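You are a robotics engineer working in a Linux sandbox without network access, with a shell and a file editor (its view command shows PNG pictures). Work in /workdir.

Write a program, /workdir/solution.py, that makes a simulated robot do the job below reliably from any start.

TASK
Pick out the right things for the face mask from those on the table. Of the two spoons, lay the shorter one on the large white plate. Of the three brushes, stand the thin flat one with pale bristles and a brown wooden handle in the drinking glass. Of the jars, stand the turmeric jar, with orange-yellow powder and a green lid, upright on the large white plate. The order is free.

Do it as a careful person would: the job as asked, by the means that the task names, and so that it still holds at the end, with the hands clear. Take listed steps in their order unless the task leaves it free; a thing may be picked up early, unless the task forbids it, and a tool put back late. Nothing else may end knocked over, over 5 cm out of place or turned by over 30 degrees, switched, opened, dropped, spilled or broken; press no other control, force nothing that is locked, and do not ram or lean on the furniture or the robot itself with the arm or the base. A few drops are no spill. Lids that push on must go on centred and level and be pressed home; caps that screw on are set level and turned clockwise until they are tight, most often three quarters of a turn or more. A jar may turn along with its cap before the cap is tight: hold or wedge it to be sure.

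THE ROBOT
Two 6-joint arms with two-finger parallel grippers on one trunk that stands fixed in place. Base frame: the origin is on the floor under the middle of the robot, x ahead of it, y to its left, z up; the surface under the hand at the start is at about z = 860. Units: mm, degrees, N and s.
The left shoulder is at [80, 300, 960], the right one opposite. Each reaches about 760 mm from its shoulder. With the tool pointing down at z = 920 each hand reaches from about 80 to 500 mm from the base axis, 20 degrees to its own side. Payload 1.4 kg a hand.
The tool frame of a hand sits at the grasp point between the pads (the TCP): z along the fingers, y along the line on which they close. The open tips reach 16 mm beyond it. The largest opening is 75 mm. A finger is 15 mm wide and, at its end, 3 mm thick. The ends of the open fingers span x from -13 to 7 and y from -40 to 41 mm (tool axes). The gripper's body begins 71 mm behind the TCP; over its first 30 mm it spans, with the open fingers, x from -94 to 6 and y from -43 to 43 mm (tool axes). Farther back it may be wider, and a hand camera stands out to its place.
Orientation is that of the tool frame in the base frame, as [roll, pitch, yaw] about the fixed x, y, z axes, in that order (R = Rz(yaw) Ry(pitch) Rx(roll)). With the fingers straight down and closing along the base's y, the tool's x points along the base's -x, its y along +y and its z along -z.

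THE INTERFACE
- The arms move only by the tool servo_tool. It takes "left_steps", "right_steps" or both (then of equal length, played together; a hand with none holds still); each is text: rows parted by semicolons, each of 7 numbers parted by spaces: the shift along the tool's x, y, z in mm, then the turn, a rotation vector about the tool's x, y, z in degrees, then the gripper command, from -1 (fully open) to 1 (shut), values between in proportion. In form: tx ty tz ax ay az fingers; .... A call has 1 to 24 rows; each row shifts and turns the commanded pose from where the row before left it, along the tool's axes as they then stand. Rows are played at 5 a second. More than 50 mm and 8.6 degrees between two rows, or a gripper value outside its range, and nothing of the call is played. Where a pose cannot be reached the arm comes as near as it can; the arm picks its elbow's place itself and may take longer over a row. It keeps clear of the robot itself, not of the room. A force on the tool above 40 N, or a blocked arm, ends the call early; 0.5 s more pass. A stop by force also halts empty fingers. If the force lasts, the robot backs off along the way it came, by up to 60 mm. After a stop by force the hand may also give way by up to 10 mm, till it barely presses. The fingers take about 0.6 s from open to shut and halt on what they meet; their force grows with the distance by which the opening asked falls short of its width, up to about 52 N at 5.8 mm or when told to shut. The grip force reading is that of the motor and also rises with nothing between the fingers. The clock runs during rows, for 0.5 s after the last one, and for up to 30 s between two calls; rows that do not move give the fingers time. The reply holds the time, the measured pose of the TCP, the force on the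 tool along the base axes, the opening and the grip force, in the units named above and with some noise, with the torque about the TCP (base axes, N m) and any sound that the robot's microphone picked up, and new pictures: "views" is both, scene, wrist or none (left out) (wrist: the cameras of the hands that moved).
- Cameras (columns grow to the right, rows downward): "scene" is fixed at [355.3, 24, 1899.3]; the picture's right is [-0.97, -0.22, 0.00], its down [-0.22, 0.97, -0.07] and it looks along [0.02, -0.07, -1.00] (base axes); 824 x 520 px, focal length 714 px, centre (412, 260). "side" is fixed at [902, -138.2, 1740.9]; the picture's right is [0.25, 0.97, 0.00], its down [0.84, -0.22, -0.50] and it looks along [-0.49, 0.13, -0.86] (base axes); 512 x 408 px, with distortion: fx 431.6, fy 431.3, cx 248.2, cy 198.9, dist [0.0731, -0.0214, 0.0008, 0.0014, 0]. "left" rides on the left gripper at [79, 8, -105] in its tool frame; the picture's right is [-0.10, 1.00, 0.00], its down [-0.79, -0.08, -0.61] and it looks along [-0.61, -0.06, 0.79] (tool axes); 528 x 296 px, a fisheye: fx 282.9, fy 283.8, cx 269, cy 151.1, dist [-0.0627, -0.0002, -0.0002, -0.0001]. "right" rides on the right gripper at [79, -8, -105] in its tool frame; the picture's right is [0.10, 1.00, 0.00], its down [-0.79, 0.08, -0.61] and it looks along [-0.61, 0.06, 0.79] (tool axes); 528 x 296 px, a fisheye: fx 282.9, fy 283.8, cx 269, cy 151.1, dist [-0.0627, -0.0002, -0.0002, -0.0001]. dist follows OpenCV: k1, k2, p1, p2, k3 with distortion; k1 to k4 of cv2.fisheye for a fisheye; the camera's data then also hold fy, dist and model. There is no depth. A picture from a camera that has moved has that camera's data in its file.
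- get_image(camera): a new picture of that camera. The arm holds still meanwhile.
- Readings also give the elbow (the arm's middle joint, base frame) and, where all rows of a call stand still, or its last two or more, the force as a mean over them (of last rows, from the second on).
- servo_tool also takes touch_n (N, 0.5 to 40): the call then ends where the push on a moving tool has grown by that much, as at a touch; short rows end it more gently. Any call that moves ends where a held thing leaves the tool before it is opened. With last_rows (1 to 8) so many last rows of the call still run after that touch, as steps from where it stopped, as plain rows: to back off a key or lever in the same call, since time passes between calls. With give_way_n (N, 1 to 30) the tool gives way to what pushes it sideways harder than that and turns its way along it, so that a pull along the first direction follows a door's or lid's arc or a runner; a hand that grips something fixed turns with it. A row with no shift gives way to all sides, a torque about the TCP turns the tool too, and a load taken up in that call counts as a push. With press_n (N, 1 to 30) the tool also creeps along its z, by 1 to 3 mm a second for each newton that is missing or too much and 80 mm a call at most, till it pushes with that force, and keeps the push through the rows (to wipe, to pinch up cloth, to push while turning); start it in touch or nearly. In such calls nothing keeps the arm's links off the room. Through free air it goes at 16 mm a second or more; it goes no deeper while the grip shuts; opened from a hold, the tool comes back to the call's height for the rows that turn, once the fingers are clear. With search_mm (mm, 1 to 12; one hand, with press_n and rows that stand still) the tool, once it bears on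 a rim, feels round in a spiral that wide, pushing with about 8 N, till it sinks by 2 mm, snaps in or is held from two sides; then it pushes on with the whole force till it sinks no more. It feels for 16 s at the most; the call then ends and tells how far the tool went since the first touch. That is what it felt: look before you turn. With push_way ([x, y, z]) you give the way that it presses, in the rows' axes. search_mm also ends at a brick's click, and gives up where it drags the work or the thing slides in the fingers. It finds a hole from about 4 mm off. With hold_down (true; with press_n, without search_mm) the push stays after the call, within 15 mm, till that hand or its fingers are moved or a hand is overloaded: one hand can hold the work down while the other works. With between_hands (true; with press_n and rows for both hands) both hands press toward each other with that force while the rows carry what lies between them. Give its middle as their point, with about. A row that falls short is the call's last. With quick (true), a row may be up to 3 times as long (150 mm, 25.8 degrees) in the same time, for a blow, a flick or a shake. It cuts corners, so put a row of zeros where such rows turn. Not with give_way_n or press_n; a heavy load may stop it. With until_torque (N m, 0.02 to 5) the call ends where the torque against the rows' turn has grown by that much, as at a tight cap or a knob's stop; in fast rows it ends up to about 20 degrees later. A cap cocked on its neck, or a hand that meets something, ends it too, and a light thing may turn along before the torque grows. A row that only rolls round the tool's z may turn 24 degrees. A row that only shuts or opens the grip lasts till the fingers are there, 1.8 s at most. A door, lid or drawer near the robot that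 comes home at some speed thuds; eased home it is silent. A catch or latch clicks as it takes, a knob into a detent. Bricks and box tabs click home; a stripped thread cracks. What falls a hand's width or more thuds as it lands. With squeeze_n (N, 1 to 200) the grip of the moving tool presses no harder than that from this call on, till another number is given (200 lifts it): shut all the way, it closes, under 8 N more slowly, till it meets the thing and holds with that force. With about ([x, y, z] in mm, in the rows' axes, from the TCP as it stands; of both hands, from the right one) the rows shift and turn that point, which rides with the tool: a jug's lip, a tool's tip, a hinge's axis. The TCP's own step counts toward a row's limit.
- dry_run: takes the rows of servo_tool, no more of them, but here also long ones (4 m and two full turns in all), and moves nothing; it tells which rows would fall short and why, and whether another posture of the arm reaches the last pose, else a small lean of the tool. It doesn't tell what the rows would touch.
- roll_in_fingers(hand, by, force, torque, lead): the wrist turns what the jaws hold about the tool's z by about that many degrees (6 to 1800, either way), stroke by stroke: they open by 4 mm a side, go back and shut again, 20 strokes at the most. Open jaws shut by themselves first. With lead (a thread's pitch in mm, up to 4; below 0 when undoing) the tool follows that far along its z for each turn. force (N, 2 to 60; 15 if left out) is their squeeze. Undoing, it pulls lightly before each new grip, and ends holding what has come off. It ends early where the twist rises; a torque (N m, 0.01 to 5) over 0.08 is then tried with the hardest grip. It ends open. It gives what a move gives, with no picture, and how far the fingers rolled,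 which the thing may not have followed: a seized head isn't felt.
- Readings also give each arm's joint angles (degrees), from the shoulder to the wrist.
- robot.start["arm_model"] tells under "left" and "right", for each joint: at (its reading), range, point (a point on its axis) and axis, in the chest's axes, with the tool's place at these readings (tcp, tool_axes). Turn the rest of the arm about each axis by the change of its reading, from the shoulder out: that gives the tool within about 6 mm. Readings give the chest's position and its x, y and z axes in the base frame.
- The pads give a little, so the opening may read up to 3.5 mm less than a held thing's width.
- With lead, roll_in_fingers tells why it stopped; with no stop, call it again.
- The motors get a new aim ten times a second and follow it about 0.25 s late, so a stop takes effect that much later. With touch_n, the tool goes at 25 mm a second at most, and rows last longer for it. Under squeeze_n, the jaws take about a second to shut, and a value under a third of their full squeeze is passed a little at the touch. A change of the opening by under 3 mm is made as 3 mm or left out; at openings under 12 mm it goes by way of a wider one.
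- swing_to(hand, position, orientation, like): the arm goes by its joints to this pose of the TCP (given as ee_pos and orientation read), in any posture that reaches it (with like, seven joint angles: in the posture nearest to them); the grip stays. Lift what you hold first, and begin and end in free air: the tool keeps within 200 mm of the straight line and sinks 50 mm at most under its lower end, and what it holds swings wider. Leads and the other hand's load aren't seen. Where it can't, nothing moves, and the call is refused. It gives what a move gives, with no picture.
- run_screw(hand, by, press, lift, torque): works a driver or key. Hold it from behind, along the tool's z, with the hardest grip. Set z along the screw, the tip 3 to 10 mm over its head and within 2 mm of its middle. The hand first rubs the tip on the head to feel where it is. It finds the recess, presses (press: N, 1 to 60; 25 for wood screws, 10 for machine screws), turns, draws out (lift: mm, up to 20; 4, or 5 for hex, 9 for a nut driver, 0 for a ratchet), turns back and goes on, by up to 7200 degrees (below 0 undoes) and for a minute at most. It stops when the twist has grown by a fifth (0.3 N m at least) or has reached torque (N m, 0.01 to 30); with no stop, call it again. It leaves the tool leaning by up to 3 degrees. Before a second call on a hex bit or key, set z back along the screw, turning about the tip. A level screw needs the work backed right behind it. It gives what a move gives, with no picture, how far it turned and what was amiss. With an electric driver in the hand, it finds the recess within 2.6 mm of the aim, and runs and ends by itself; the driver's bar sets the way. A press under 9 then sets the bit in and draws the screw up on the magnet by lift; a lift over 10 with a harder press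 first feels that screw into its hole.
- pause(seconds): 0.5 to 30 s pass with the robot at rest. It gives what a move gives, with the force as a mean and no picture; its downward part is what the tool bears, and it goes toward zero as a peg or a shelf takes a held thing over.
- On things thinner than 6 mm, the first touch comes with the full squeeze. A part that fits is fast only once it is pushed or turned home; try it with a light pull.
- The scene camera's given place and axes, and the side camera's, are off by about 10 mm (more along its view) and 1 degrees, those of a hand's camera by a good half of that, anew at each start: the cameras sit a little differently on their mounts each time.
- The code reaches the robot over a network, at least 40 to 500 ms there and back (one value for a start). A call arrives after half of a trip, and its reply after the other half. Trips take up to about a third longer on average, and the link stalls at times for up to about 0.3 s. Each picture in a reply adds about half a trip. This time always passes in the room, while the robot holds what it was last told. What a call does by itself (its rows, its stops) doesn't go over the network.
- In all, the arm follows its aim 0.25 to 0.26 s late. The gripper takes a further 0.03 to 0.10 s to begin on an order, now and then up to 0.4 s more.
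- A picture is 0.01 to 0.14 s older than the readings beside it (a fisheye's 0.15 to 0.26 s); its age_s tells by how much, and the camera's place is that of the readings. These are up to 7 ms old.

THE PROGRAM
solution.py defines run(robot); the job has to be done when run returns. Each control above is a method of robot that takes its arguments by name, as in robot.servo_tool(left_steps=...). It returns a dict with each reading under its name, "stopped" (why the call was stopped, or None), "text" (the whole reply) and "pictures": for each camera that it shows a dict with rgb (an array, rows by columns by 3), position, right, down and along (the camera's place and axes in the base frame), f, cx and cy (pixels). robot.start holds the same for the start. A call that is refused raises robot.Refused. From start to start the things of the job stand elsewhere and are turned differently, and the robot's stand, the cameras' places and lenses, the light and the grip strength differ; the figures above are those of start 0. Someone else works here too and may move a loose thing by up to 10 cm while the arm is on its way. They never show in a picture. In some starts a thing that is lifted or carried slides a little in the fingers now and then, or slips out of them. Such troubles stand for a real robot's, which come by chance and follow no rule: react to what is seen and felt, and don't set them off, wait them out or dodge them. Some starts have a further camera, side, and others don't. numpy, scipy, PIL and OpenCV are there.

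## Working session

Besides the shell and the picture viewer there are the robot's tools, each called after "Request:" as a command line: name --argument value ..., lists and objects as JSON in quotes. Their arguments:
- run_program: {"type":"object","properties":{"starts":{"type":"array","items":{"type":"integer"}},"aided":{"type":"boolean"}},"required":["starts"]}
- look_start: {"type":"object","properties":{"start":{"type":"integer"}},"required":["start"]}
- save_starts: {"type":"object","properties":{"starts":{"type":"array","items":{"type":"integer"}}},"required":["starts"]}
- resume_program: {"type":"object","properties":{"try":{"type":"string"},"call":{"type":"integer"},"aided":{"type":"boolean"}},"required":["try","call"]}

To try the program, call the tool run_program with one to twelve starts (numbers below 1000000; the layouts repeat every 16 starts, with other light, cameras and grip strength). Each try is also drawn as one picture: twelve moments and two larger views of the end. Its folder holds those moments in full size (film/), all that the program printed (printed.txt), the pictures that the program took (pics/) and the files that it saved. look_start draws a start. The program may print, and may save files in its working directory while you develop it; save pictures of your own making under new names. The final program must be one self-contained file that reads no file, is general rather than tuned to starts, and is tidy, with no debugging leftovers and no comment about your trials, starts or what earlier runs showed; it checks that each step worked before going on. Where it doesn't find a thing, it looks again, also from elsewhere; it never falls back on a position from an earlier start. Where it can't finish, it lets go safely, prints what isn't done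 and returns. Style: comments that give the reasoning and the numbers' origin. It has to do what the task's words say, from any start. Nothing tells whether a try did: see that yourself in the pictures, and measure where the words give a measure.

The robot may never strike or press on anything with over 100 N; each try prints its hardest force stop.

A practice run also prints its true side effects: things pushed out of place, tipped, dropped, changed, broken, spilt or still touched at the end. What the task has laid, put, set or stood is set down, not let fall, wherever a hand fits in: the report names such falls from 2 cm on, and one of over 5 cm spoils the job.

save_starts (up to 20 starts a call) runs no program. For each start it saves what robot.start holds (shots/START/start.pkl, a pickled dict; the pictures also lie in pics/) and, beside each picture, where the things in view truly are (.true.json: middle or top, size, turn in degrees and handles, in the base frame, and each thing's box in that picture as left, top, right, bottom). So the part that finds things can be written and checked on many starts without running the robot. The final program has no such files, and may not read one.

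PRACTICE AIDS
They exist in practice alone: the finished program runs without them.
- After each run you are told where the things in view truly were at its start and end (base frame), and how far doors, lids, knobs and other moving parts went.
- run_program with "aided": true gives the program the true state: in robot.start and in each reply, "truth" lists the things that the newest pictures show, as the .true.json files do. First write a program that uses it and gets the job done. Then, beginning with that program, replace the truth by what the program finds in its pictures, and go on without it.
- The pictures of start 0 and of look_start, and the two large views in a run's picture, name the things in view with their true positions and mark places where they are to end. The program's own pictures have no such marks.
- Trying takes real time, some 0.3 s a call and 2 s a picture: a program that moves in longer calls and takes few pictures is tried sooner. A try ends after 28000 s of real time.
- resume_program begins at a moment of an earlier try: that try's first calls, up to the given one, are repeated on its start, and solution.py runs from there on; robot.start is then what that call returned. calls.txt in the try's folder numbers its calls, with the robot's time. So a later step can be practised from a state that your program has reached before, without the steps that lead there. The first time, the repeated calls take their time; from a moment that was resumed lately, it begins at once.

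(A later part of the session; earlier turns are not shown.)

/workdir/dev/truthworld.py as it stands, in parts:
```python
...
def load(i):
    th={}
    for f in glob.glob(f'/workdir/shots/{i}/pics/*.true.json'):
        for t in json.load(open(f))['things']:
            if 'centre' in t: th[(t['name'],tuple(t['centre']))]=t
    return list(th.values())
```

```bash
cd /workdir; cmp solution.py dev/final_v1.py && echo same; ls runs | tail -15; for d in runs/025_*; do echo "== $d"; cat $d/printed.txt | head -5; wc -l $d/calls.txt; grep -i -c "left the tool\|thud\|slid" $d/calls.txt; done
```

```text
same
024_start79
024_start80
024_start81
025_start1000
025_start1001
025_start1002
025_start1003
025_start1004
025_start1005
025_start1006
025_start1007
025_start1008
025_start1009
025_start1010
025_start1011
== runs/025_start1000
165 runs/025_start1000/calls.txt
0
== runs/025_start1001
140 runs/025_start1001/calls.txt
0
== runs/025_start1002
153 runs/025_start1002/calls.txt
0
== runs/025_start1003
133 runs/025_start1003/calls.txt
0
== runs/025_start1004
121 runs/025_start1004/calls.txt
0
== runs/025_start1005
180 runs/025_start1005/calls.txt
0
== runs/025_start1006
141 runs/025_start1006/calls.txt
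0
== runs/025_start1007
188 runs/025_start1007/calls.txt
0
== runs/025_start1008
125 runs/025_start1008/calls.txt
0
== runs/025_start1009
166 runs/025_start1009/calls.txt
0
== runs/025_start1010
169 runs/025_start1010/calls.txt
0
== runs/025_start1011
174 runs/025_start1011/calls.txt
0
```

```bash
cd /workdir; ls runs/025_start1000; head -30 runs/025_start1000/calls.txt
```

```text
calls.txt
film
film.png
pics
printed.txt
solution.py
1 2.4 s servo_tool
2 5.0 s servo_tool
3 7.6 s servo_tool
4 10.2 s servo_tool
5 10.3 s get_image
6 16.6 s servo_tool
7 16.6 s get_image
8 18.7 s servo_tool
9 18.8 s get_image
10 20.8 s servo_tool
11 21.8 s servo_tool
12 22.8 s servo_tool
13 23.8 s servo_tool
14 24.8 s servo_tool
15 25.8 s servo_tool
16 26.7 s servo_tool
17 27.7 s servo_tool
18 28.7 s servo_tool
19 29.7 s servo_tool
20 29.8 s get_image
21 31.6 s servo_tool
22 35.6 s servo_tool
23 37.4 s servo_tool
24 38.6 s servo_tool
25 44.1 s servo_tool
26 45.6 s servo_tool
27 46.8 s servo_tool
28 46.8 s get_image
29 48.3 s servo_tool
30 49.3 s servo_tool
```

View /workdir/runs/025_start1007/film.png

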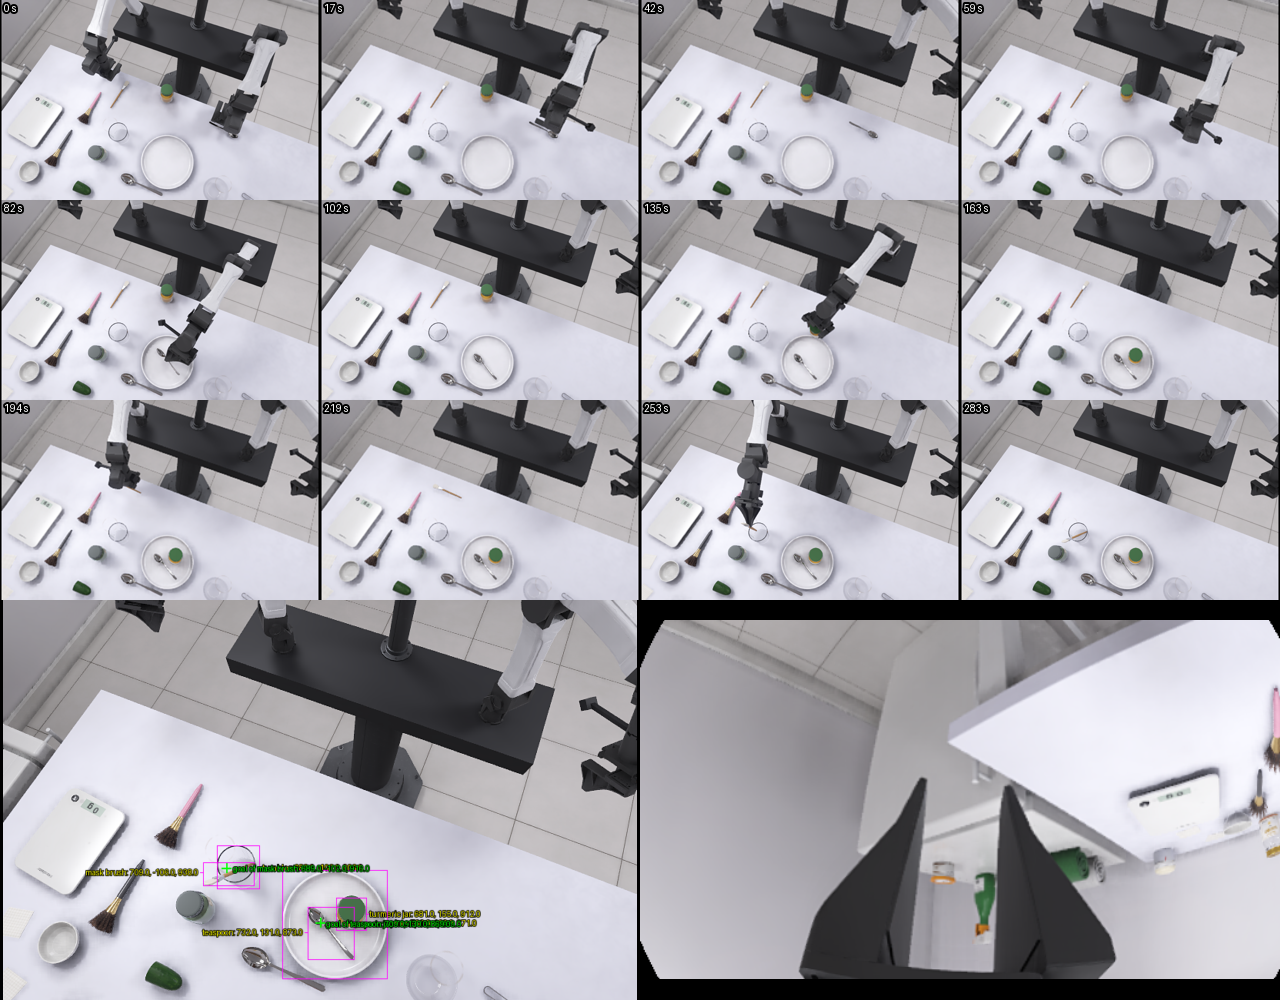

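Request:
run_program --starts '[1012,1013,1014,1015,1028,1029,1030,1031,1047,1018,1019,1020]'

```text
start 1012: the program ran to its end; ended at 315 s after 158 calls; force stops 0; side effects: none; picture: runs/026_start1012/film.png
truly, at the start (base frame, mm): mask brush middle [458.0, -227.0, 864.0], turned 129.0 degrees; tumbler middle [621.0, -109.0, 906.0], turned 6.0 degrees; turmeric jar middle [445.0, -41.0, 906.0], turned -167.0 degrees; plate middle [654.0, 83.0, 871.0], turned 81.0 degrees; teaspoon middle [418.0, 194.0, 867.0], turned -86.0 degrees; makeup brush middle [620.0, -350.0, 876.0], turned 0.0 degrees; lid middle [445.0, -41.0, 949.0], turned -167.0 degrees; small glass bowl middle [740.0, 300.0, 884.0], turned -90.0 degrees; tea strainer middle [730.0, 500.0, 884.0], turned 75.0 degrees; green clay jar middle [800.0, -200.0, 906.0], turned -90.0 degrees; lid middle [800.0, -200.0, 949.0], turned -90.0 degrees; kitchen scale tare button middle [690.0, -609.0, 879.0], slid to -0.0 (shut 0.0, open 2.0)
truly, at the end (base frame, mm): mask brush middle [641.0, -107.0, 937.0], turned 4.0 degrees; tumbler middle [621.0, -109.0, 906.0], turned 6.0 degrees; turmeric jar middle [616.0, 88.0, 912.0], turned -147.0 degrees; plate middle [654.0, 83.0, 871.0], turned 81.0 degrees; teaspoon middle [684.0, 73.0, 873.0], turned -96.0 degrees
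truly, parts that move: kitchen scale tare button slides from 0 (shut) to 2 (open) mm: -0 at the start, -0 to -0 on the way, -0 at the end

start 1013: the program ran to its end; ended at 279 s after 179 calls; force stops 0; side effects: none; picture: runs/026_start1013/film.png
truly, at the start (base frame, mm): mask brush middle [409.0, -109.0, 864.0], turned 6.0 degrees; tumbler middle [509.0, -3.0, 906.0], turned -59.0 degrees; turmeric jar middle [374.0, -32.0, 906.0], turned 3.0 degrees; plate middle [584.0, 181.0, 871.0], turned 87.0 degrees; teaspoon middle [428.0, 289.0, 867.0], turned 99.0 degrees; makeup brush middle [520.0, -200.0, 876.0], turned 0.0 degrees; kitchen scale tare button middle [590.0, -459.0, 879.0], slid to -0.0 (shut 0.0, open 2.0); lid middle [374.0, -32.0, 949.0], turned 3.0 degrees; kitchen scale middle [680.0, -410.0, 869.0], turned -94.0 degrees; small glass bowl middle [640.0, 450.0, 884.0], turned -90.0 degrees; makeup brush middle [740.0, -230.0, 876.0], turned 0.0 degrees; green clay jar middle [700.0, -50.0, 906.0], turned -90.0 degrees; lid middle [700.0, -50.0, 949.0], turned -90.0 degrees
truly, at the end (base frame, mm): mask brush middle [511.0, -23.0, 937.0], turned -83.0 degrees; tumbler middle [509.0, -3.0, 906.0], turned -59.0 degrees; turmeric jar middle [628.0, 162.0, 912.0], turned 32.0 degrees; plate middle [584.0, 181.0, 871.0], turned 87.0 degrees; teaspoon middle [565.0, 182.0, 873.0], turned -107.0 degrees; kitchen scale tare button middle [590.0, -459.0, 879.0], slid to -0.0 (shut 0.0, open 2.0); small glass bowl middle [640.0, 450.0, 884.0], turned -90.0 degrees; tea strainer middle [630.0, 650.0, 884.0], turned 75.0 degrees; makeup brush middle [520.0, -200.0, 876.0], turned 0.0 degrees
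truly, parts that move: kitchen scale tare button slides from 0 (shut) to 2 (open) mm: -0 at the start, -0 to -0 on the way, -0 at the end

start 1014: the program ran to its end; ended at 221 s after 131 calls; force stops 0; side effects: none; picture: runs/026_start1014/film.png
truly, at the start (base frame, mm): mask brush middle [383.0, -338.0, 864.0], turned -15.0 degrees; tumbler middle [427.0, -116.0, 906.0], turned -166.0 degrees; turmeric jar middle [386.0, -248.0, 906.0], turned -7.0 degrees; plate middle [612.0, -13.0, 871.0], turned 6.0 degrees; teaspoon middle [449.0, 163.0, 867.0], turned -13.0 degrees; makeup brush middle [520.0, -400.0, 876.0], turned 0.0 degrees; lid middle [386.0, -248.0, 949.0], turned -7.0 degrees; green clay jar middle [700.0, -250.0, 906.0], turned -90.0 degrees; lid middle [700.0, -250.0, 949.0], turned -90.0 degrees; small glass bowl middle [640.0, 250.0, 884.0], turned -90.0 degrees; tea strainer middle [630.0, 450.0, 884.0], turned 75.0 degrees; makeup brush middle [740.0, -430.0, 876.0], turned 0.0 degrees; spoon middle [740.0, -30.0, 869.0], turned -90.0 degrees; kitchen scale middle [680.0, -610.0, 869.0], turned -94.0 degrees; cucumber half middle [850.0, -244.0, 879.0], turned -90.0 degrees; kitchen scale tare button middle [590.0, -659.0, 879.0], slid to -0.0 (shut 0.0, open 2.0)
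truly, at the end (base frame, mm): mask brush middle [446.0, -109.0, 938.0], turned 28.0 degrees; tumbler middle [427.0, -116.0, 906.0], turned -166.0 degrees; turmeric jar middle [605.0, -56.0, 912.0], turned -17.0 degrees; plate middle [612.0, -12.0, 871.0], turned 6.0 degrees; teaspoon middle [612.0, 8.0, 873.0], turned -1.0 degrees; makeup brush middle [520.0, -400.0, 876.0], turned 0.0 degrees; tea strainer middle [630.0, 450.0, 884.0], turned 75.0 degrees; sponge middle [630.0, 620.0, 876.0]
truly, parts that move: kitchen scale tare button slides from 0 (shut) to 2 (open) mm: -0 at the start, -0 to -0 on the way, -0 at the end

start 1015: the program ran to its end; ended at 297 s after 189 calls; force stops 0; side effects: none; picture: runs/026_start1015/film.png
truly, at the start (base frame, mm): mask brush middle [612.0, -102.0, 864.0], turned -32.0 degrees; tumbler middle [590.0, 10.0, 906.0], turned -90.0 degrees; turmeric jar middle [444.0, 89.0, 906.0], turned 92.0 degrees; plate middle [667.0, 189.0, 871.0], turned -175.0 degrees; teaspoon middle [416.0, 329.0, 867.0], turned -63.0 degrees; makeup brush middle [570.0, -200.0, 876.0], turned 0.0 degrees; lid middle [444.0, 89.0, 949.0], turned 92.0 degrees; kitchen scale tare button middle [640.0, -459.0, 879.0], slid to -0.0 (shut 0.0, open 2.0); kitchen scale middle [730.0, -410.0, 869.0], turned -94.0 degrees; small glass bowl middle [690.0, 450.0, 884.0], turned -90.0 degrees; makeup brush middle [790.0, -230.0, 876.0], turned 0.0 degrees; green clay jar middle [750.0, -50.0, 906.0], turned -90.0 degrees; lid middle [750.0, -50.0, 949.0], turned -90.0 degrees
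truly, at the end (base frame, mm): mask brush middle [610.0, 7.0, 938.0], turned -5.0 degrees; tumbler middle [590.0, 10.0, 906.0], turned -90.0 degrees; turmeric jar middle [639.0, 179.0, 912.0], turned 128.0 degrees; plate middle [667.0, 189.0, 871.0], turned -175.0 degrees; teaspoon middle [712.0, 178.0, 873.0], turned -95.0 degrees; kitchen scale tare button middle [640.0, -459.0, 879.0], slid to -0.0 (shut 0.0, open 2.0)
truly, parts that move: kitchen scale tare button slides from 0 (shut) to 2 (open) mm: -0 at the start, -0 to -0 on the way, -0 at the end

start 1028: the program ran to its end; ended at 271 s after 149 calls; force stops 0; side effects: none; picture: runs/026_start1028/film.png
truly, at the start (base frame, mm): mask brush middle [458.0, -227.0, 864.0], turned 129.0 degrees; tumbler middle [621.0, -109.0, 906.0], turned 6.0 degrees; turmeric jar middle [445.0, -41.0, 906.0], turned -167.0 degrees; plate middle [654.0, 83.0, 871.0], turned 81.0 degrees; teaspoon middle [418.0, 194.0, 867.0], turned -86.0 degrees; makeup brush middle [620.0, -350.0, 876.0], turned 0.0 degrees; lid middle [445.0, -41.0, 949.0], turned -167.0 degrees; small glass bowl middle [740.0, 300.0, 884.0], turned -90.0 degrees; tea strainer middle [730.0, 500.0, 884.0], turned 75.0 degrees; green clay jar middle [800.0, -200.0, 906.0], turned -90.0 degrees; lid middle [800.0, -200.0, 949.0], turned -90.0 degrees; kitchen scale tare button middle [690.0, -609.0, 879.0], slid to -0.0 (shut 0.0, open 2.0)
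truly, at the end (base frame, mm): mask brush middle [639.0, -100.0, 937.0], turned 27.0 degrees; tumbler middle [621.0, -109.0, 906.0], turned 6.0 degrees; turmeric jar middle [634.0, 109.0, 912.0], turned -167.0 degrees; plate middle [654.0, 83.0, 871.0], turned 81.0 degrees; teaspoon middle [690.0, 69.0, 873.0], turned -120.0 degrees
truly, parts that move: kitchen scale tare button slides from 0 (shut) to 2 (open) mm: -0 at the start, -0 to -0 on the way, -0 at the end

start 1029: the program ran to its end; ended at 355 s after 184 calls; force stops 0; side effects: none; picture: runs/026_start1029/film.png
truly, at the start (base frame, mm): mask brush middle [409.0, -109.0, 864.0], turned 6.0 degrees; tumbler middle [509.0, -3.0, 906.0], turned -59.0 degrees; turmeric jar middle [374.0, -32.0, 906.0], turned 3.0 degrees; plate middle [584.0, 181.0, 871.0], turned 87.0 degrees; teaspoon middle [428.0, 289.0, 867.0], turned 99.0 degrees; makeup brush middle [520.0, -200.0, 876.0], turned 0.0 degrees; kitchen scale tare button middle [590.0, -459.0, 879.0], slid to -0.0 (shut 0.0, open 2.0); lid middle [374.0, -32.0, 949.0], turned 3.0 degrees; kitchen scale middle [680.0, -410.0, 869.0], turned -94.0 degrees; small glass bowl middle [640.0, 450.0, 884.0], turned -90.0 degrees; makeup brush middle [740.0, -230.0, 876.0], turned 0.0 degrees; green clay jar middle [700.0, -50.0, 906.0], turned -90.0 degrees; lid middle [700.0, -50.0, 949.0], turned -90.0 degrees
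truly, at the end (base frame, mm): mask brush middle [518.0, 15.0, 937.0], turned 67.0 degrees; tumbler middle [509.0, -3.0, 906.0], turned -59.0 degrees; turmeric jar middle [630.0, 164.0, 912.0], turned 33.0 degrees; plate middle [584.0, 181.0, 871.0], turned 87.0 degrees; teaspoon middle [569.0, 185.0, 873.0], turned -107.0 degrees; kitchen scale tare button middle [590.0, -459.0, 879.0], slid to -0.0 (shut 0.0, open 2.0); small glass bowl middle [640.0, 450.0, 884.0], turned -90.0 degrees; tea strainer middle [630.0, 650.0, 884.0], turned 75.0 degrees; makeup brush middle [520.0, -200.0, 876.0], turned 0.0 degrees
truly, parts that move: kitchen scale tare button slides from 0 (shut) to 2 (open) mm: -0 at the start, -0 to -0 on the way, -0 at the end

start 1030: the program ran to its end; ended at 242 s after 144 calls; force stops 0; side effects: none; picture: runs/026_start1030/film.png
truly, at the start (base frame, mm): mask brush middle [383.0, -338.0, 864.0], turned -15.0 degrees; tumbler middle [427.0, -116.0, 906.0], turned -166.0 degrees; turmeric jar middle [386.0, -248.0, 906.0], turned -7.0 degrees; plate middle [612.0, -13.0, 871.0], turned 6.0 degrees; teaspoon middle [449.0, 163.0, 867.0], turned -13.0 degrees; makeup brush middle [520.0, -400.0, 876.0], turned 0.0 degrees; lid middle [386.0, -248.0, 949.0], turned -7.0 degrees; green clay jar middle [700.0, -250.0, 906.0], turned -90.0 degrees; lid middle [700.0, -250.0, 949.0], turned -90.0 degrees; small glass bowl middle [640.0, 250.0, 884.0], turned -90.0 degrees; tea strainer middle [630.0, 450.0, 884.0], turned 75.0 degrees; makeup brush middle [740.0, -430.0, 876.0], turned 0.0 degrees; spoon middle [740.0, -30.0, 869.0], turned -90.0 degrees; cucumber half middle [850.0, -244.0, 879.0],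 turned -90.0 degrees; kitchen scale middle [680.0, -610.0, 869.0], turned -94.0 degrees; kitchen scale tare button middle [590.0, -659.0, 879.0], slid to -0.0 (shut 0.0, open 2.0)
truly, at the end (base frame, mm): mask brush middle [438.0, -99.0, 937.0], turned 64.0 degrees; tumbler middle [427.0, -116.0, 906.0], turned -166.0 degrees; turmeric jar middle [575.0, -23.0, 912.0], turned -67.0 degrees; plate middle [612.0, -13.0, 871.0], turned 6.0 degrees; teaspoon middle [635.0, -26.0, 873.0], turned -93.0 degrees; makeup brush middle [520.0, -400.0, 876.0], turned 0.0 degrees; kitchen scale tare button middle [590.0, -659.0, 879.0], slid to -0.0 (shut 0.0, open 2.0); tea strainer middle [630.0, 450.0, 884.0], turned 75.0 degrees; sponge middle [630.0, 620.0, 876.0]
truly, parts that move: kitchen scale tare button slides from 0 (shut) to 2 (open) mm: -0 at the start, -0 to -0 on the way, -0 at the end

start 1031: the program ran to its end; ended at 310 s after 197 calls; force stops 0; side effects: none; picture: runs/026_start1031/film.png
truly, at the start (base frame, mm): mask brush middle [612.0, -102.0, 864.0], turned -32.0 degrees; tumbler middle [590.0, 10.0, 906.0], turned -90.0 degrees; turmeric jar middle [444.0, 89.0, 906.0], turned 92.0 degrees; plate middle [667.0, 189.0, 871.0], turned -175.0 degrees; teaspoon middle [416.0, 329.0, 867.0], turned -63.0 degrees; makeup brush middle [570.0, -200.0, 876.0], turned 0.0 degrees; lid middle [444.0, 89.0, 949.0], turned 92.0 degrees; kitchen scale tare button middle [640.0, -459.0, 879.0], slid to -0.0 (shut 0.0, open 2.0); kitchen scale middle [730.0, -410.0, 869.0], turned -94.0 degrees; small glass bowl middle [690.0, 450.0, 884.0], turned -90.0 degrees; makeup brush middle [790.0, -230.0, 876.0], turned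 0.0 degrees; green clay jar middle [750.0, -50.0, 906.0], turned -90.0 degrees; lid middle [750.0, -50.0, 949.0], turned -90.0 degrees
truly, at the end (base frame, mm): mask brush middle [570.0, 14.0, 937.0], turned 167.0 degrees; tumbler middle [590.0, 10.0, 906.0], turned -90.0 degrees; turmeric jar middle [640.0, 197.0, 912.0], turned 128.0 degrees; plate middle [667.0, 189.0, 871.0], turned -175.0 degrees; teaspoon middle [711.0, 185.0, 873.0], turned -96.0 degrees; kitchen scale tare button middle [640.0, -459.0, 879.0], slid to -0.0 (shut 0.0, open 2.0)
truly, parts that move: kitchen scale tare button slides from 0 (shut) to 2 (open) mm: -0 at the start, -0 to -0 on the way, -0 at the end

start 1047: the program ran to its end; ended at 317 s after 180 calls; force stops 0; side effects: none; picture: runs/026_start1047/film.png
truly, at the start (base frame, mm): mask brush middle [612.0, -102.0, 864.0], turned -32.0 degrees; tumbler middle [590.0, 10.0, 906.0], turned -90.0 degrees; turmeric jar middle [444.0, 89.0, 906.0], turned 92.0 degrees; plate middle [667.0, 189.0, 871.0], turned -175.0 degrees; teaspoon middle [416.0, 329.0, 867.0], turned -63.0 degrees; makeup brush middle [570.0, -200.0, 876.0], turned 0.0 degrees; lid middle [444.0, 89.0, 949.0], turned 92.0 degrees; kitchen scale tare button middle [640.0, -459.0, 879.0], slid to -0.0 (shut 0.0, open 2.0); kitchen scale middle [730.0, -410.0, 869.0], turned -94.0 degrees; small glass bowl middle [690.0, 450.0, 884.0], turned -90.0 degrees; makeup brush middle [790.0, -230.0, 876.0], turned 0.0 degrees; green clay jar middle [750.0, -50.0, 906.0], turned -90.0 degrees; lid middle [750.0, -50.0, 949.0], turned -90.0 degrees
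truly, at the end (base frame, mm): mask brush middle [611.0, 7.0, 938.0], turned -19.0 degrees; tumbler middle [590.0, 10.0, 906.0], turned -90.0 degrees; turmeric jar middle [636.0, 195.0, 912.0], turned 122.0 degrees; plate middle [667.0, 189.0, 871.0], turned -175.0 degrees; teaspoon middle [708.0, 187.0, 873.0], turned -93.0 degrees; kitchen scale tare button middle [640.0, -459.0, 879.0], slid to -0.0 (shut 0.0, open 2.0)
truly, parts that move: kitchen scale tare button slides from 0 (shut) to 2 (open) mm: -0 at the start, -0 to -0 on the way, -0 at the end

start 1018: the program ran to its end; ended at 217 s after 121 calls; force stops 0; side effects: none; picture: runs/026_start1018/film.png
truly, at the start (base frame, mm): mask brush middle [459.0, -315.0, 864.0], turned 49.0 degrees; tumbler middle [588.0, -220.0, 906.0], turned 114.0 degrees; turmeric jar middle [440.0, -102.0, 906.0], turned 87.0 degrees; plate middle [651.0, -4.0, 871.0], turned 8.0 degrees; teaspoon middle [432.0, 97.0, 867.0], turned 121.0 degrees; small glass bowl middle [740.0, 200.0, 884.0], turned -90.0 degrees; tea strainer middle [730.0, 400.0, 884.0], turned 75.0 degrees; makeup brush middle [620.0, -450.0, 876.0], turned 0.0 degrees; lid middle [440.0, -102.0, 949.0], turned 87.0 degrees; sponge middle [730.0, 570.0, 876.0]
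truly, at the end (base frame, mm): mask brush middle [597.0, -202.0, 937.0], turned 63.0 degrees; tumbler middle [588.0, -220.0, 906.0], turned 114.0 degrees; turmeric jar middle [625.0, 26.0, 912.0], turned 105.0 degrees; plate middle [651.0, -4.0, 871.0], turned 8.0 degrees; teaspoon middle [661.0, -30.0, 873.0], turned -149.0 degrees; makeup brush middle [620.0, -450.0, 876.0], turned 0.0 degrees

start 1019: the program ran to its end; ended at 233 s after 159 calls; force stops 0; side effects: none; picture: runs/026_start1019/film.png
truly, at the start (base frame, mm): mask brush middle [393.0, -193.0, 864.0], turned 50.0 degrees; tumbler middle [581.0, -8.0, 906.0], turned -122.0 degrees; turmeric jar middle [462.0, -41.0, 906.0], turned -60.0 degrees; plate middle [651.0, 207.0, 871.0], turned 98.0 degrees; teaspoon middle [372.0, 249.0, 867.0], turned 66.0 degrees; makeup brush middle [570.0, -200.0, 876.0], turned 0.0 degrees; lid middle [462.0, -41.0, 949.0], turned -60.0 degrees; kitchen scale tare button middle [640.0, -459.0, 879.0], slid to -0.0 (shut 0.0, open 2.0); small glass bowl middle [690.0, 450.0, 884.0], turned -90.0 degrees; kitchen scale middle [730.0, -410.0, 869.0], turned -94.0 degrees; spoon middle [790.0, 170.0, 869.0], turned -90.0 degrees; makeup brush middle [790.0, -230.0, 876.0], turned 0.0 degrees; green clay jar middle [750.0, -50.0, 906.0], turned -90.0 degrees; lid middle [750.0, -50.0, 949.0], turned -90.0 degrees
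truly, at the end (base frame, mm): mask brush middle [592.0, 9.0, 937.0], turned 58.0 degrees; tumbler middle [581.0, -8.0, 906.0], turned -122.0 degrees; turmeric jar middle [621.0, 219.0, 912.0], turned -39.0 degrees; plate middle [651.0, 207.0, 871.0], turned 97.0 degrees; teaspoon middle [674.0, 179.0, 873.0], turned -124.0 degrees; kitchen scale tare button middle [640.0, -459.0, 879.0], slid to -0.0 (shut 0.0, open 2.0)
truly, parts that move: kitchen scale tare button slides from 0 (shut) to 2 (open) mm: -0 at the start, -0 to -0 on the way, -0 at the end

start 1020: the program ran to its end; ended at 185 s after 123 calls; force stops 0; side effects: none; picture: runs/026_start1020/film.png
truly, at the start (base frame, mm): mask brush middle [417.0, -284.0, 864.0], turned 4.0 degrees; tumbler middle [471.0, -168.0, 906.0], turned 36.0 degrees; turmeric jar middle [416.0, -32.0, 906.0], turned -153.0 degrees; plate middle [632.0, 53.0, 871.0], turned -165.0 degrees; teaspoon middle [355.0, 235.0, 867.0], turned 115.0 degrees; small glass bowl middle [640.0, 300.0, 884.0], turned -90.0 degrees; makeup brush middle [520.0, -350.0, 876.0], turned 0.0 degrees; tea strainer middle [630.0, 500.0, 884.0], turned 75.0 degrees; lid middle [416.0, -32.0, 949.0], turned -153.0 degrees; kitchen scale middle [680.0, -560.0, 869.0], turned -94.0 degrees; large glass bowl middle [800.0, 335.0, 895.0], turned -90.0 degrees; sponge middle [630.0, 670.0, 876.0]
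truly, at the end (base frame, mm): mask brush middle [492.0, -165.0, 937.0], turned 14.0 degrees; tumbler middle [471.0, -168.0, 906.0], turned 36.0 degrees; turmeric jar middle [603.0, 64.0, 912.0], turned -143.0 degrees; plate middle [632.0, 53.0, 871.0], turned -165.0 degrees; teaspoon middle [666.0, 30.0, 873.0], turned 60.0 degrees; makeup brush middle [520.0, -350.0, 876.0], turned 0.0 degrees; tea strainer middle [630.0, 500.0, 884.0], turned 75.0 degrees; sponge middle [630.0, 670.0, 876.0]; kitchen scale middle [680.0, -560.0, 869.0], turned -94.0 degrees
truly, parts that move: kitchen scale tare button slides from 0 (shut) to 2 (open) mm: -0 at the start, -0 to -0 on the way, -0 at the end
```

```bash
cd /workdir
ls runs/026_start1012/film | head -20; ls runs/026_start1012/pics | head -8; ls runs/026_start1012/pics | wc -l
for d in runs/026_*; do echo "$d: $(wc -c < $d/printed.txt) bytes printed; $(awk '{print $4}' $d/calls.txt | sort | uniq -c | tr '\n' ' ')"; done; cat runs/026_start1012/pics/$(ls runs/026_start1012/pics | grep json | tail -1) | head -c 600
```

```text
00_0s.png
01_19s.png
02_44s.png
03_66s.png
04_92s.png
05_113s.png
06_134s.png
07_172s.png
08_212s.png
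09_240s.png
10_284s.png
11_315s.png
000_left.json
000_left.png
000_right.json
000_right.png
000_scene.json
000_scene.png
000_side.json
000_side.png
70
runs/026_start1012: 0 bytes printed;      31 get_image     127 servo_tool 
runs/026_start1013: 0 bytes printed;      35 get_image     144 servo_tool 
runs/026_start1014: 0 bytes printed;      30 get_image     101 servo_tool 
runs/026_start1015: 0 bytes printed;      35 get_image     154 servo_tool 
runs/026_start1018: 0 bytes printed;      24 get_image      97 servo_tool 
runs/026_start1019: 0 bytes printed;      30 get_image     129 servo_tool 
runs/026_start1020: 0 bytes printed;      24 get_image      99 servo_tool 
runs/026_start1028: 0 bytes printed;      29 get_image     120 servo_tool 
runs/026_start1029: 0 bytes printed;      37 get_image     147 servo_tool 
runs/026_start1030: 0 bytes printed;      32 get_image     112 servo_tool 
runs/026_start1031: 0 bytes printed;      35 get_image     162 servo_tool 
runs/026_start1047: 0 bytes printed;      35 get_image     145 servo_tool 
{"position": [554.7, 71.4, 1869.0], "right": [-0.786, 0.6182, 0.0], "down": [0.6042, 0.7683, -0.2114], "along": [-0.1307, -0.1662, -0.9774], "f": 646.4, "cx": 412.0, "cy": 260.0, "age_s": 0.09}
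```

```bash
cd /workdir; cat > dev/ends.py <<'E'
import sys,glob,json,os,numpy as np,cv2
out=[]
for d in sorted(glob.glob(sys.argv[1])):
    im=cv2.imread(d+'/film.png')
    # last film moment, cropped round the green lid
    f=sorted(glob.glob(d+'/film/*.png'))[-1]
    a=cv2.imread(f)
    j=json.load(open(sorted(glob.glob(d+'/pics/*scene.json'))[0]))
    P=np.array(j['position']);R=np.array([j['right'],j['down'],j['along']])
    q=R@(np.array([590,20,880.])-P);u=j['f']*q[0]/q[2]+j['cx'];v=j['f']*q[1]/q[2]+j['cy']
    s=a.shape[1]/824
    u*=s;v*=s;w=int(200*s);h=int(140*s)
    a=cv2.copyMakeBorder(a,h,h,w,w,0)
    c=a[int(v):int(v)+2*h,int(u):int(u)+2*w]
    c=cv2.resize(c,(480,336),interpolation=cv2.INTER_CUBIC)
    cv2.putText(c,d.split('start')[1],(4,18),0,.6,(0,0,255),2)
    out.append(c)
while len(out)%3: out.append(out[0]*0)
cv2.imwrite(sys.argv[2],np.vstack([np.hstack(out[i:i+3]) for i in range(0,len(out),3)]))
E
python3 dev/ends.py 'runs/026_*' dev/out/e26.png; python3 dev/ends.py 'runs/025_*' dev/out/e25.png
```

```text
(no output)
```

View /workdir/dev/out/e26.png

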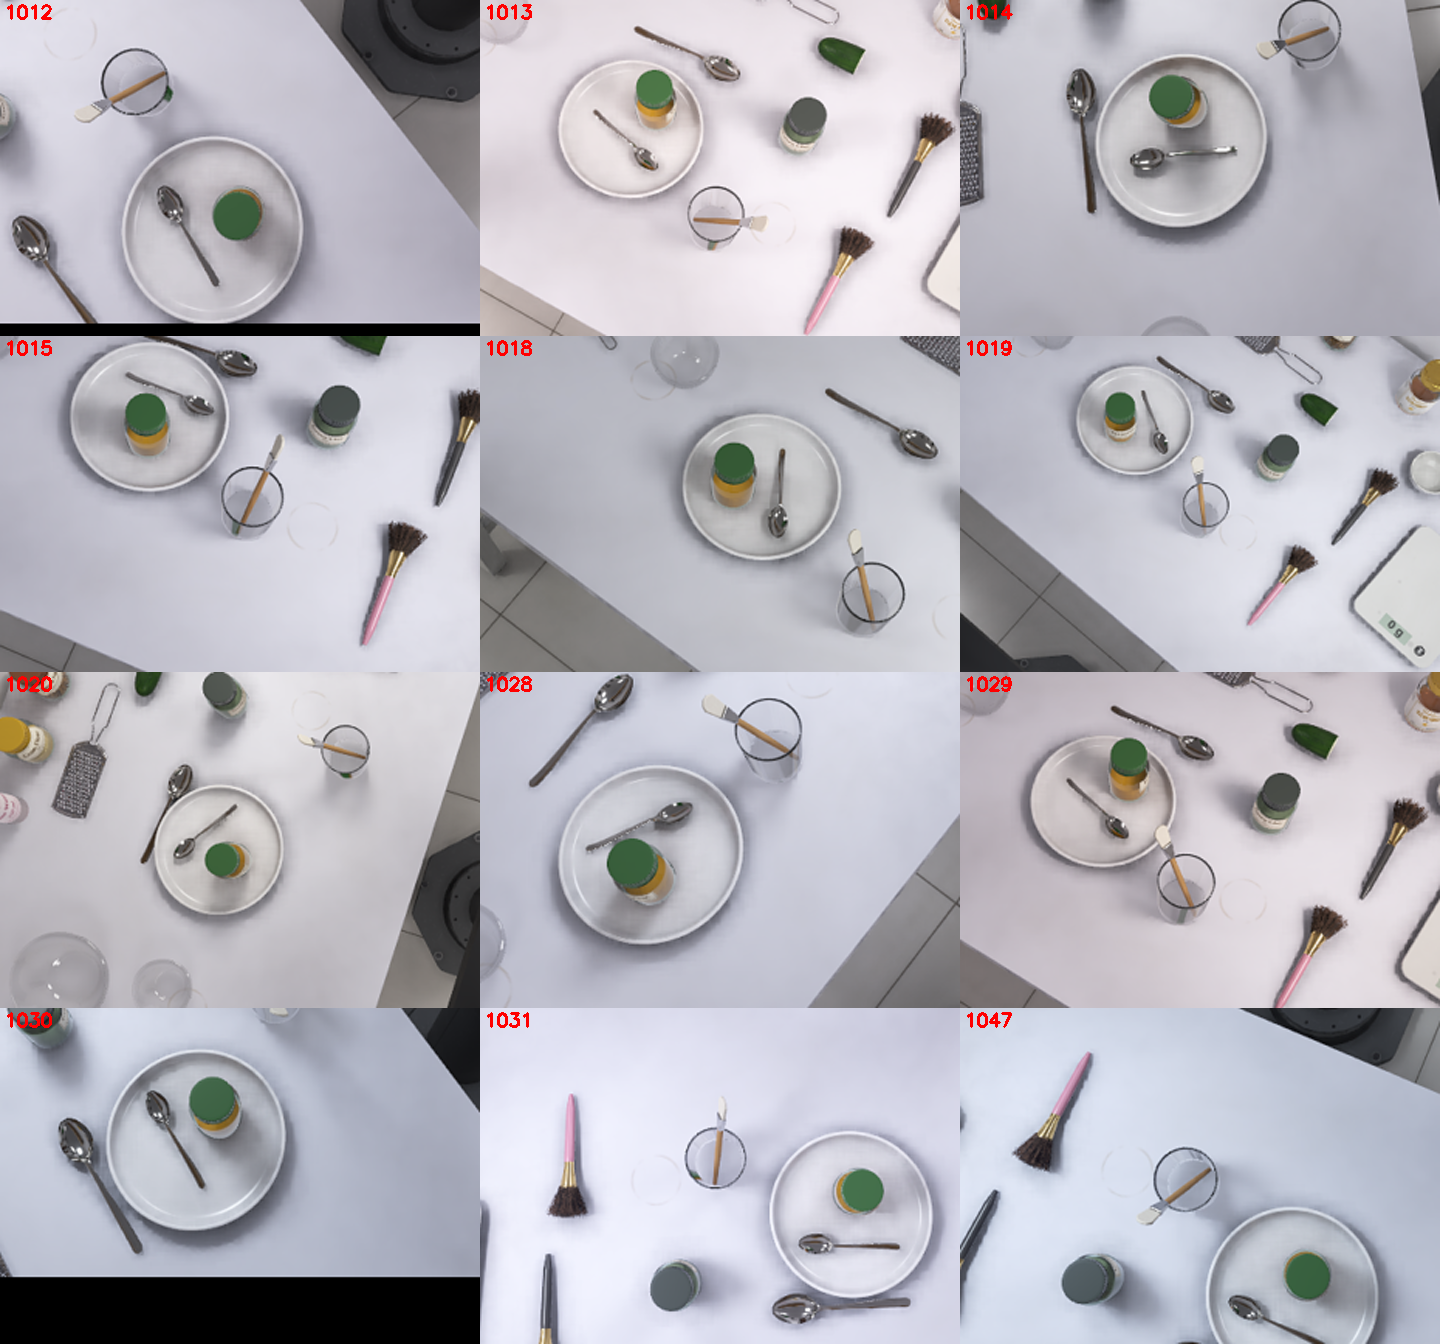

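View /workdir/dev/out/e25.png

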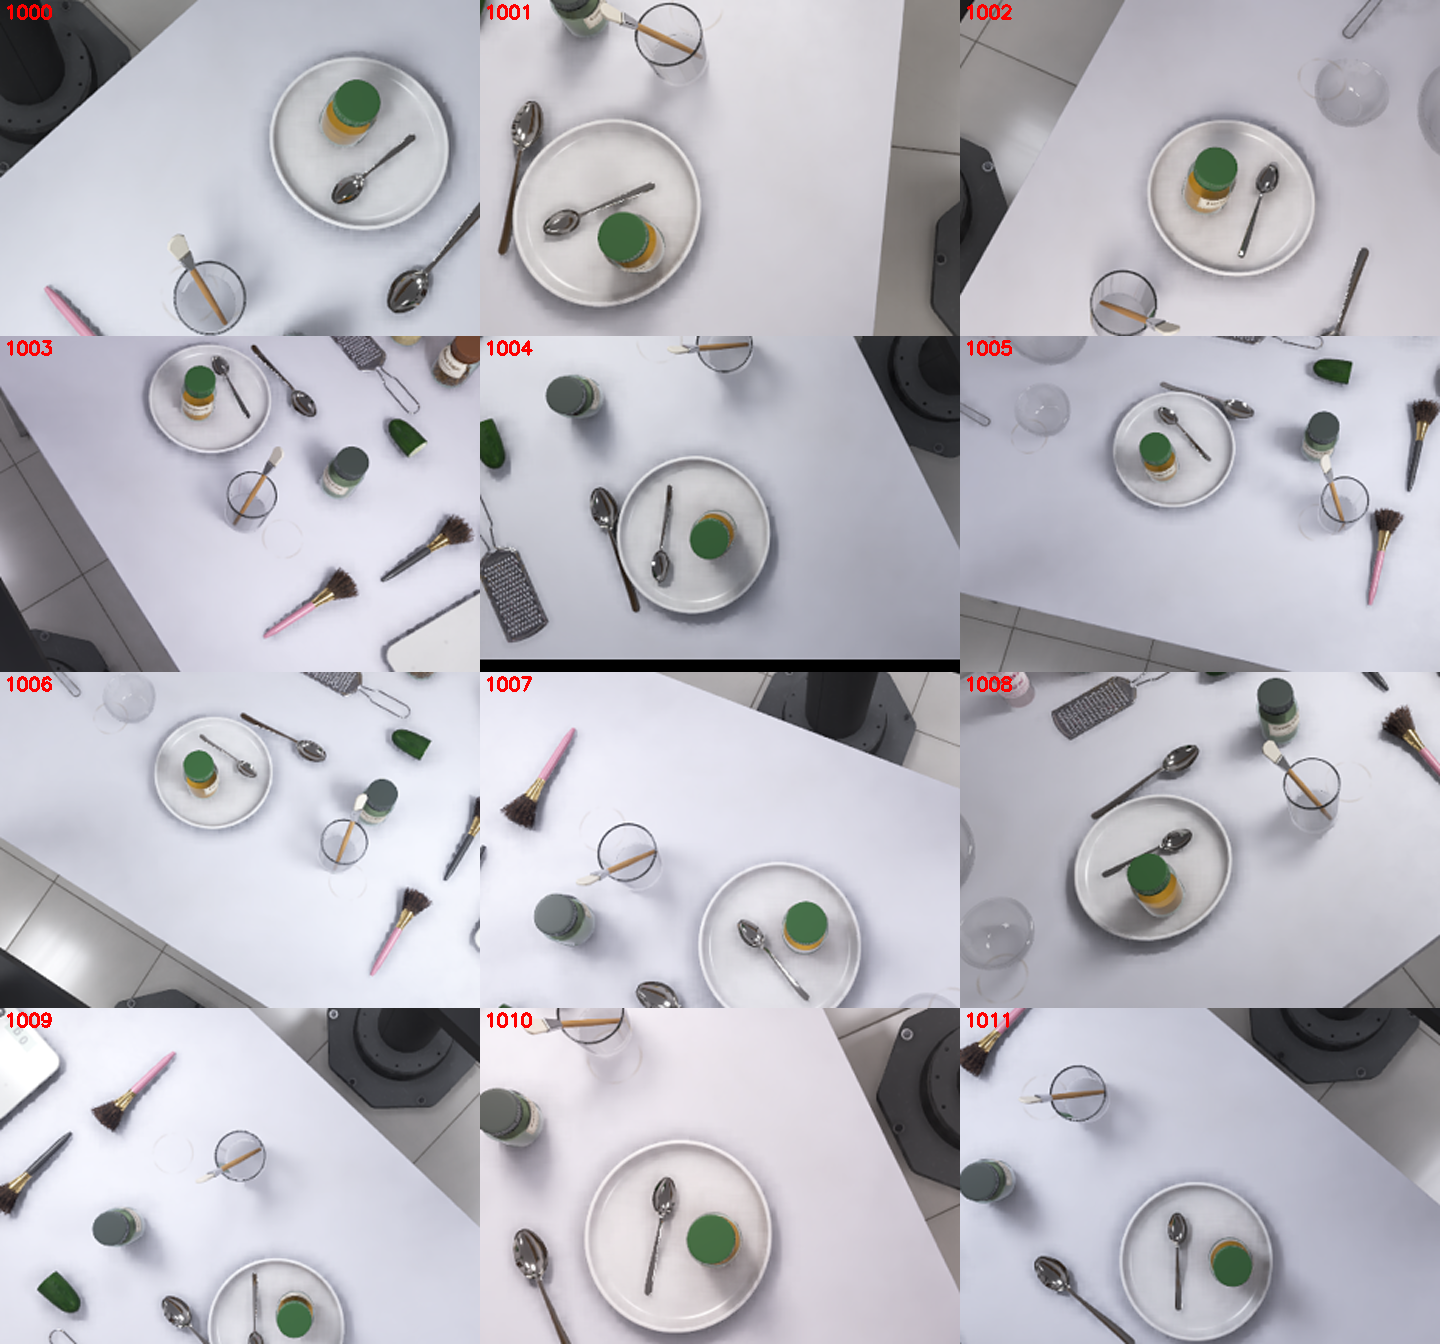

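```bash
cd /workdir; for d in runs/025_* runs/026_*; do echo "${d##*start}: $(ls $d/pics/*.png | sed 's/.*_//;s/.png//;s/scene/S/;s/side/d/;s/left/l/;s/right/r/' | tail -n +4 | tr -d '\n')"; done; grep -n "def run" -A75 solution.py | head -130
```

```text
1000: dSlllSSSllllllllSSSrrrSSSrrrSSS
1001: dSlllSSSllllllllllSSSrrrSSSS
1002: dSllllSlllSSSrrrrrrrrSSSrrrSSS
1003: dSlllSSSllllllllllSSSrrrSSS
1004: dSlllSSSllllllllSSSrrrSSS
1005: dSlllSSSllllllllSSSrrrSSSrrrrrSSSSSS
1006: dSllSlllSSSllllllllllSSSrrrrSSS
1007: dSlllSlllSSSllllllllllSSSrrrSSSrrrSSS
1008: dSlllSSSllllllllllSSSrrrSSS
1009: dSlllSSSlllllllllllSSSrrrSSSrrrSSS
1010: dSlllSSSlllllllllSSSrrrSSSrrrSSS
1011: dSlllSSSllllllllllllSSSrrrSSSrrrSSS
1012: dSlllSlllSSSllllllllSSSrrSrrrSSS
1013: dSlllSSSllllllllllllSSSrrrrSSSlllSSS
1014: dSllSlllSSSrrrrrrrrrrSSSrrrSSSS
1015: dSlllSSSllllllllSSSrrrrSSSllSlllSSSS
1018: dSlllSSSllllllllSSSrrrSSS
1019: dSlllSSSlllSllllllllllSSSrrrSSS
1020: dSlllSSSllllllllSSSrrrSSS
1028: dSlllSSSlllSlllllllllSSSrrrSSS
1029: dSlllSSSlllllllllllSSSrrSrrrSSSrrrrSSS
1030: dSlllSlllSSSrrrrrrrrrrrrSSSrrrSSS
1031: dSlllSlllSSSllllllllSSSrrrrSSSlllSSS
1047: dSlllSSSllllllllSSSrrrSSSrrSrSrrrSSS
1759:def run(robot):
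1760-    Job(robot).do()
```

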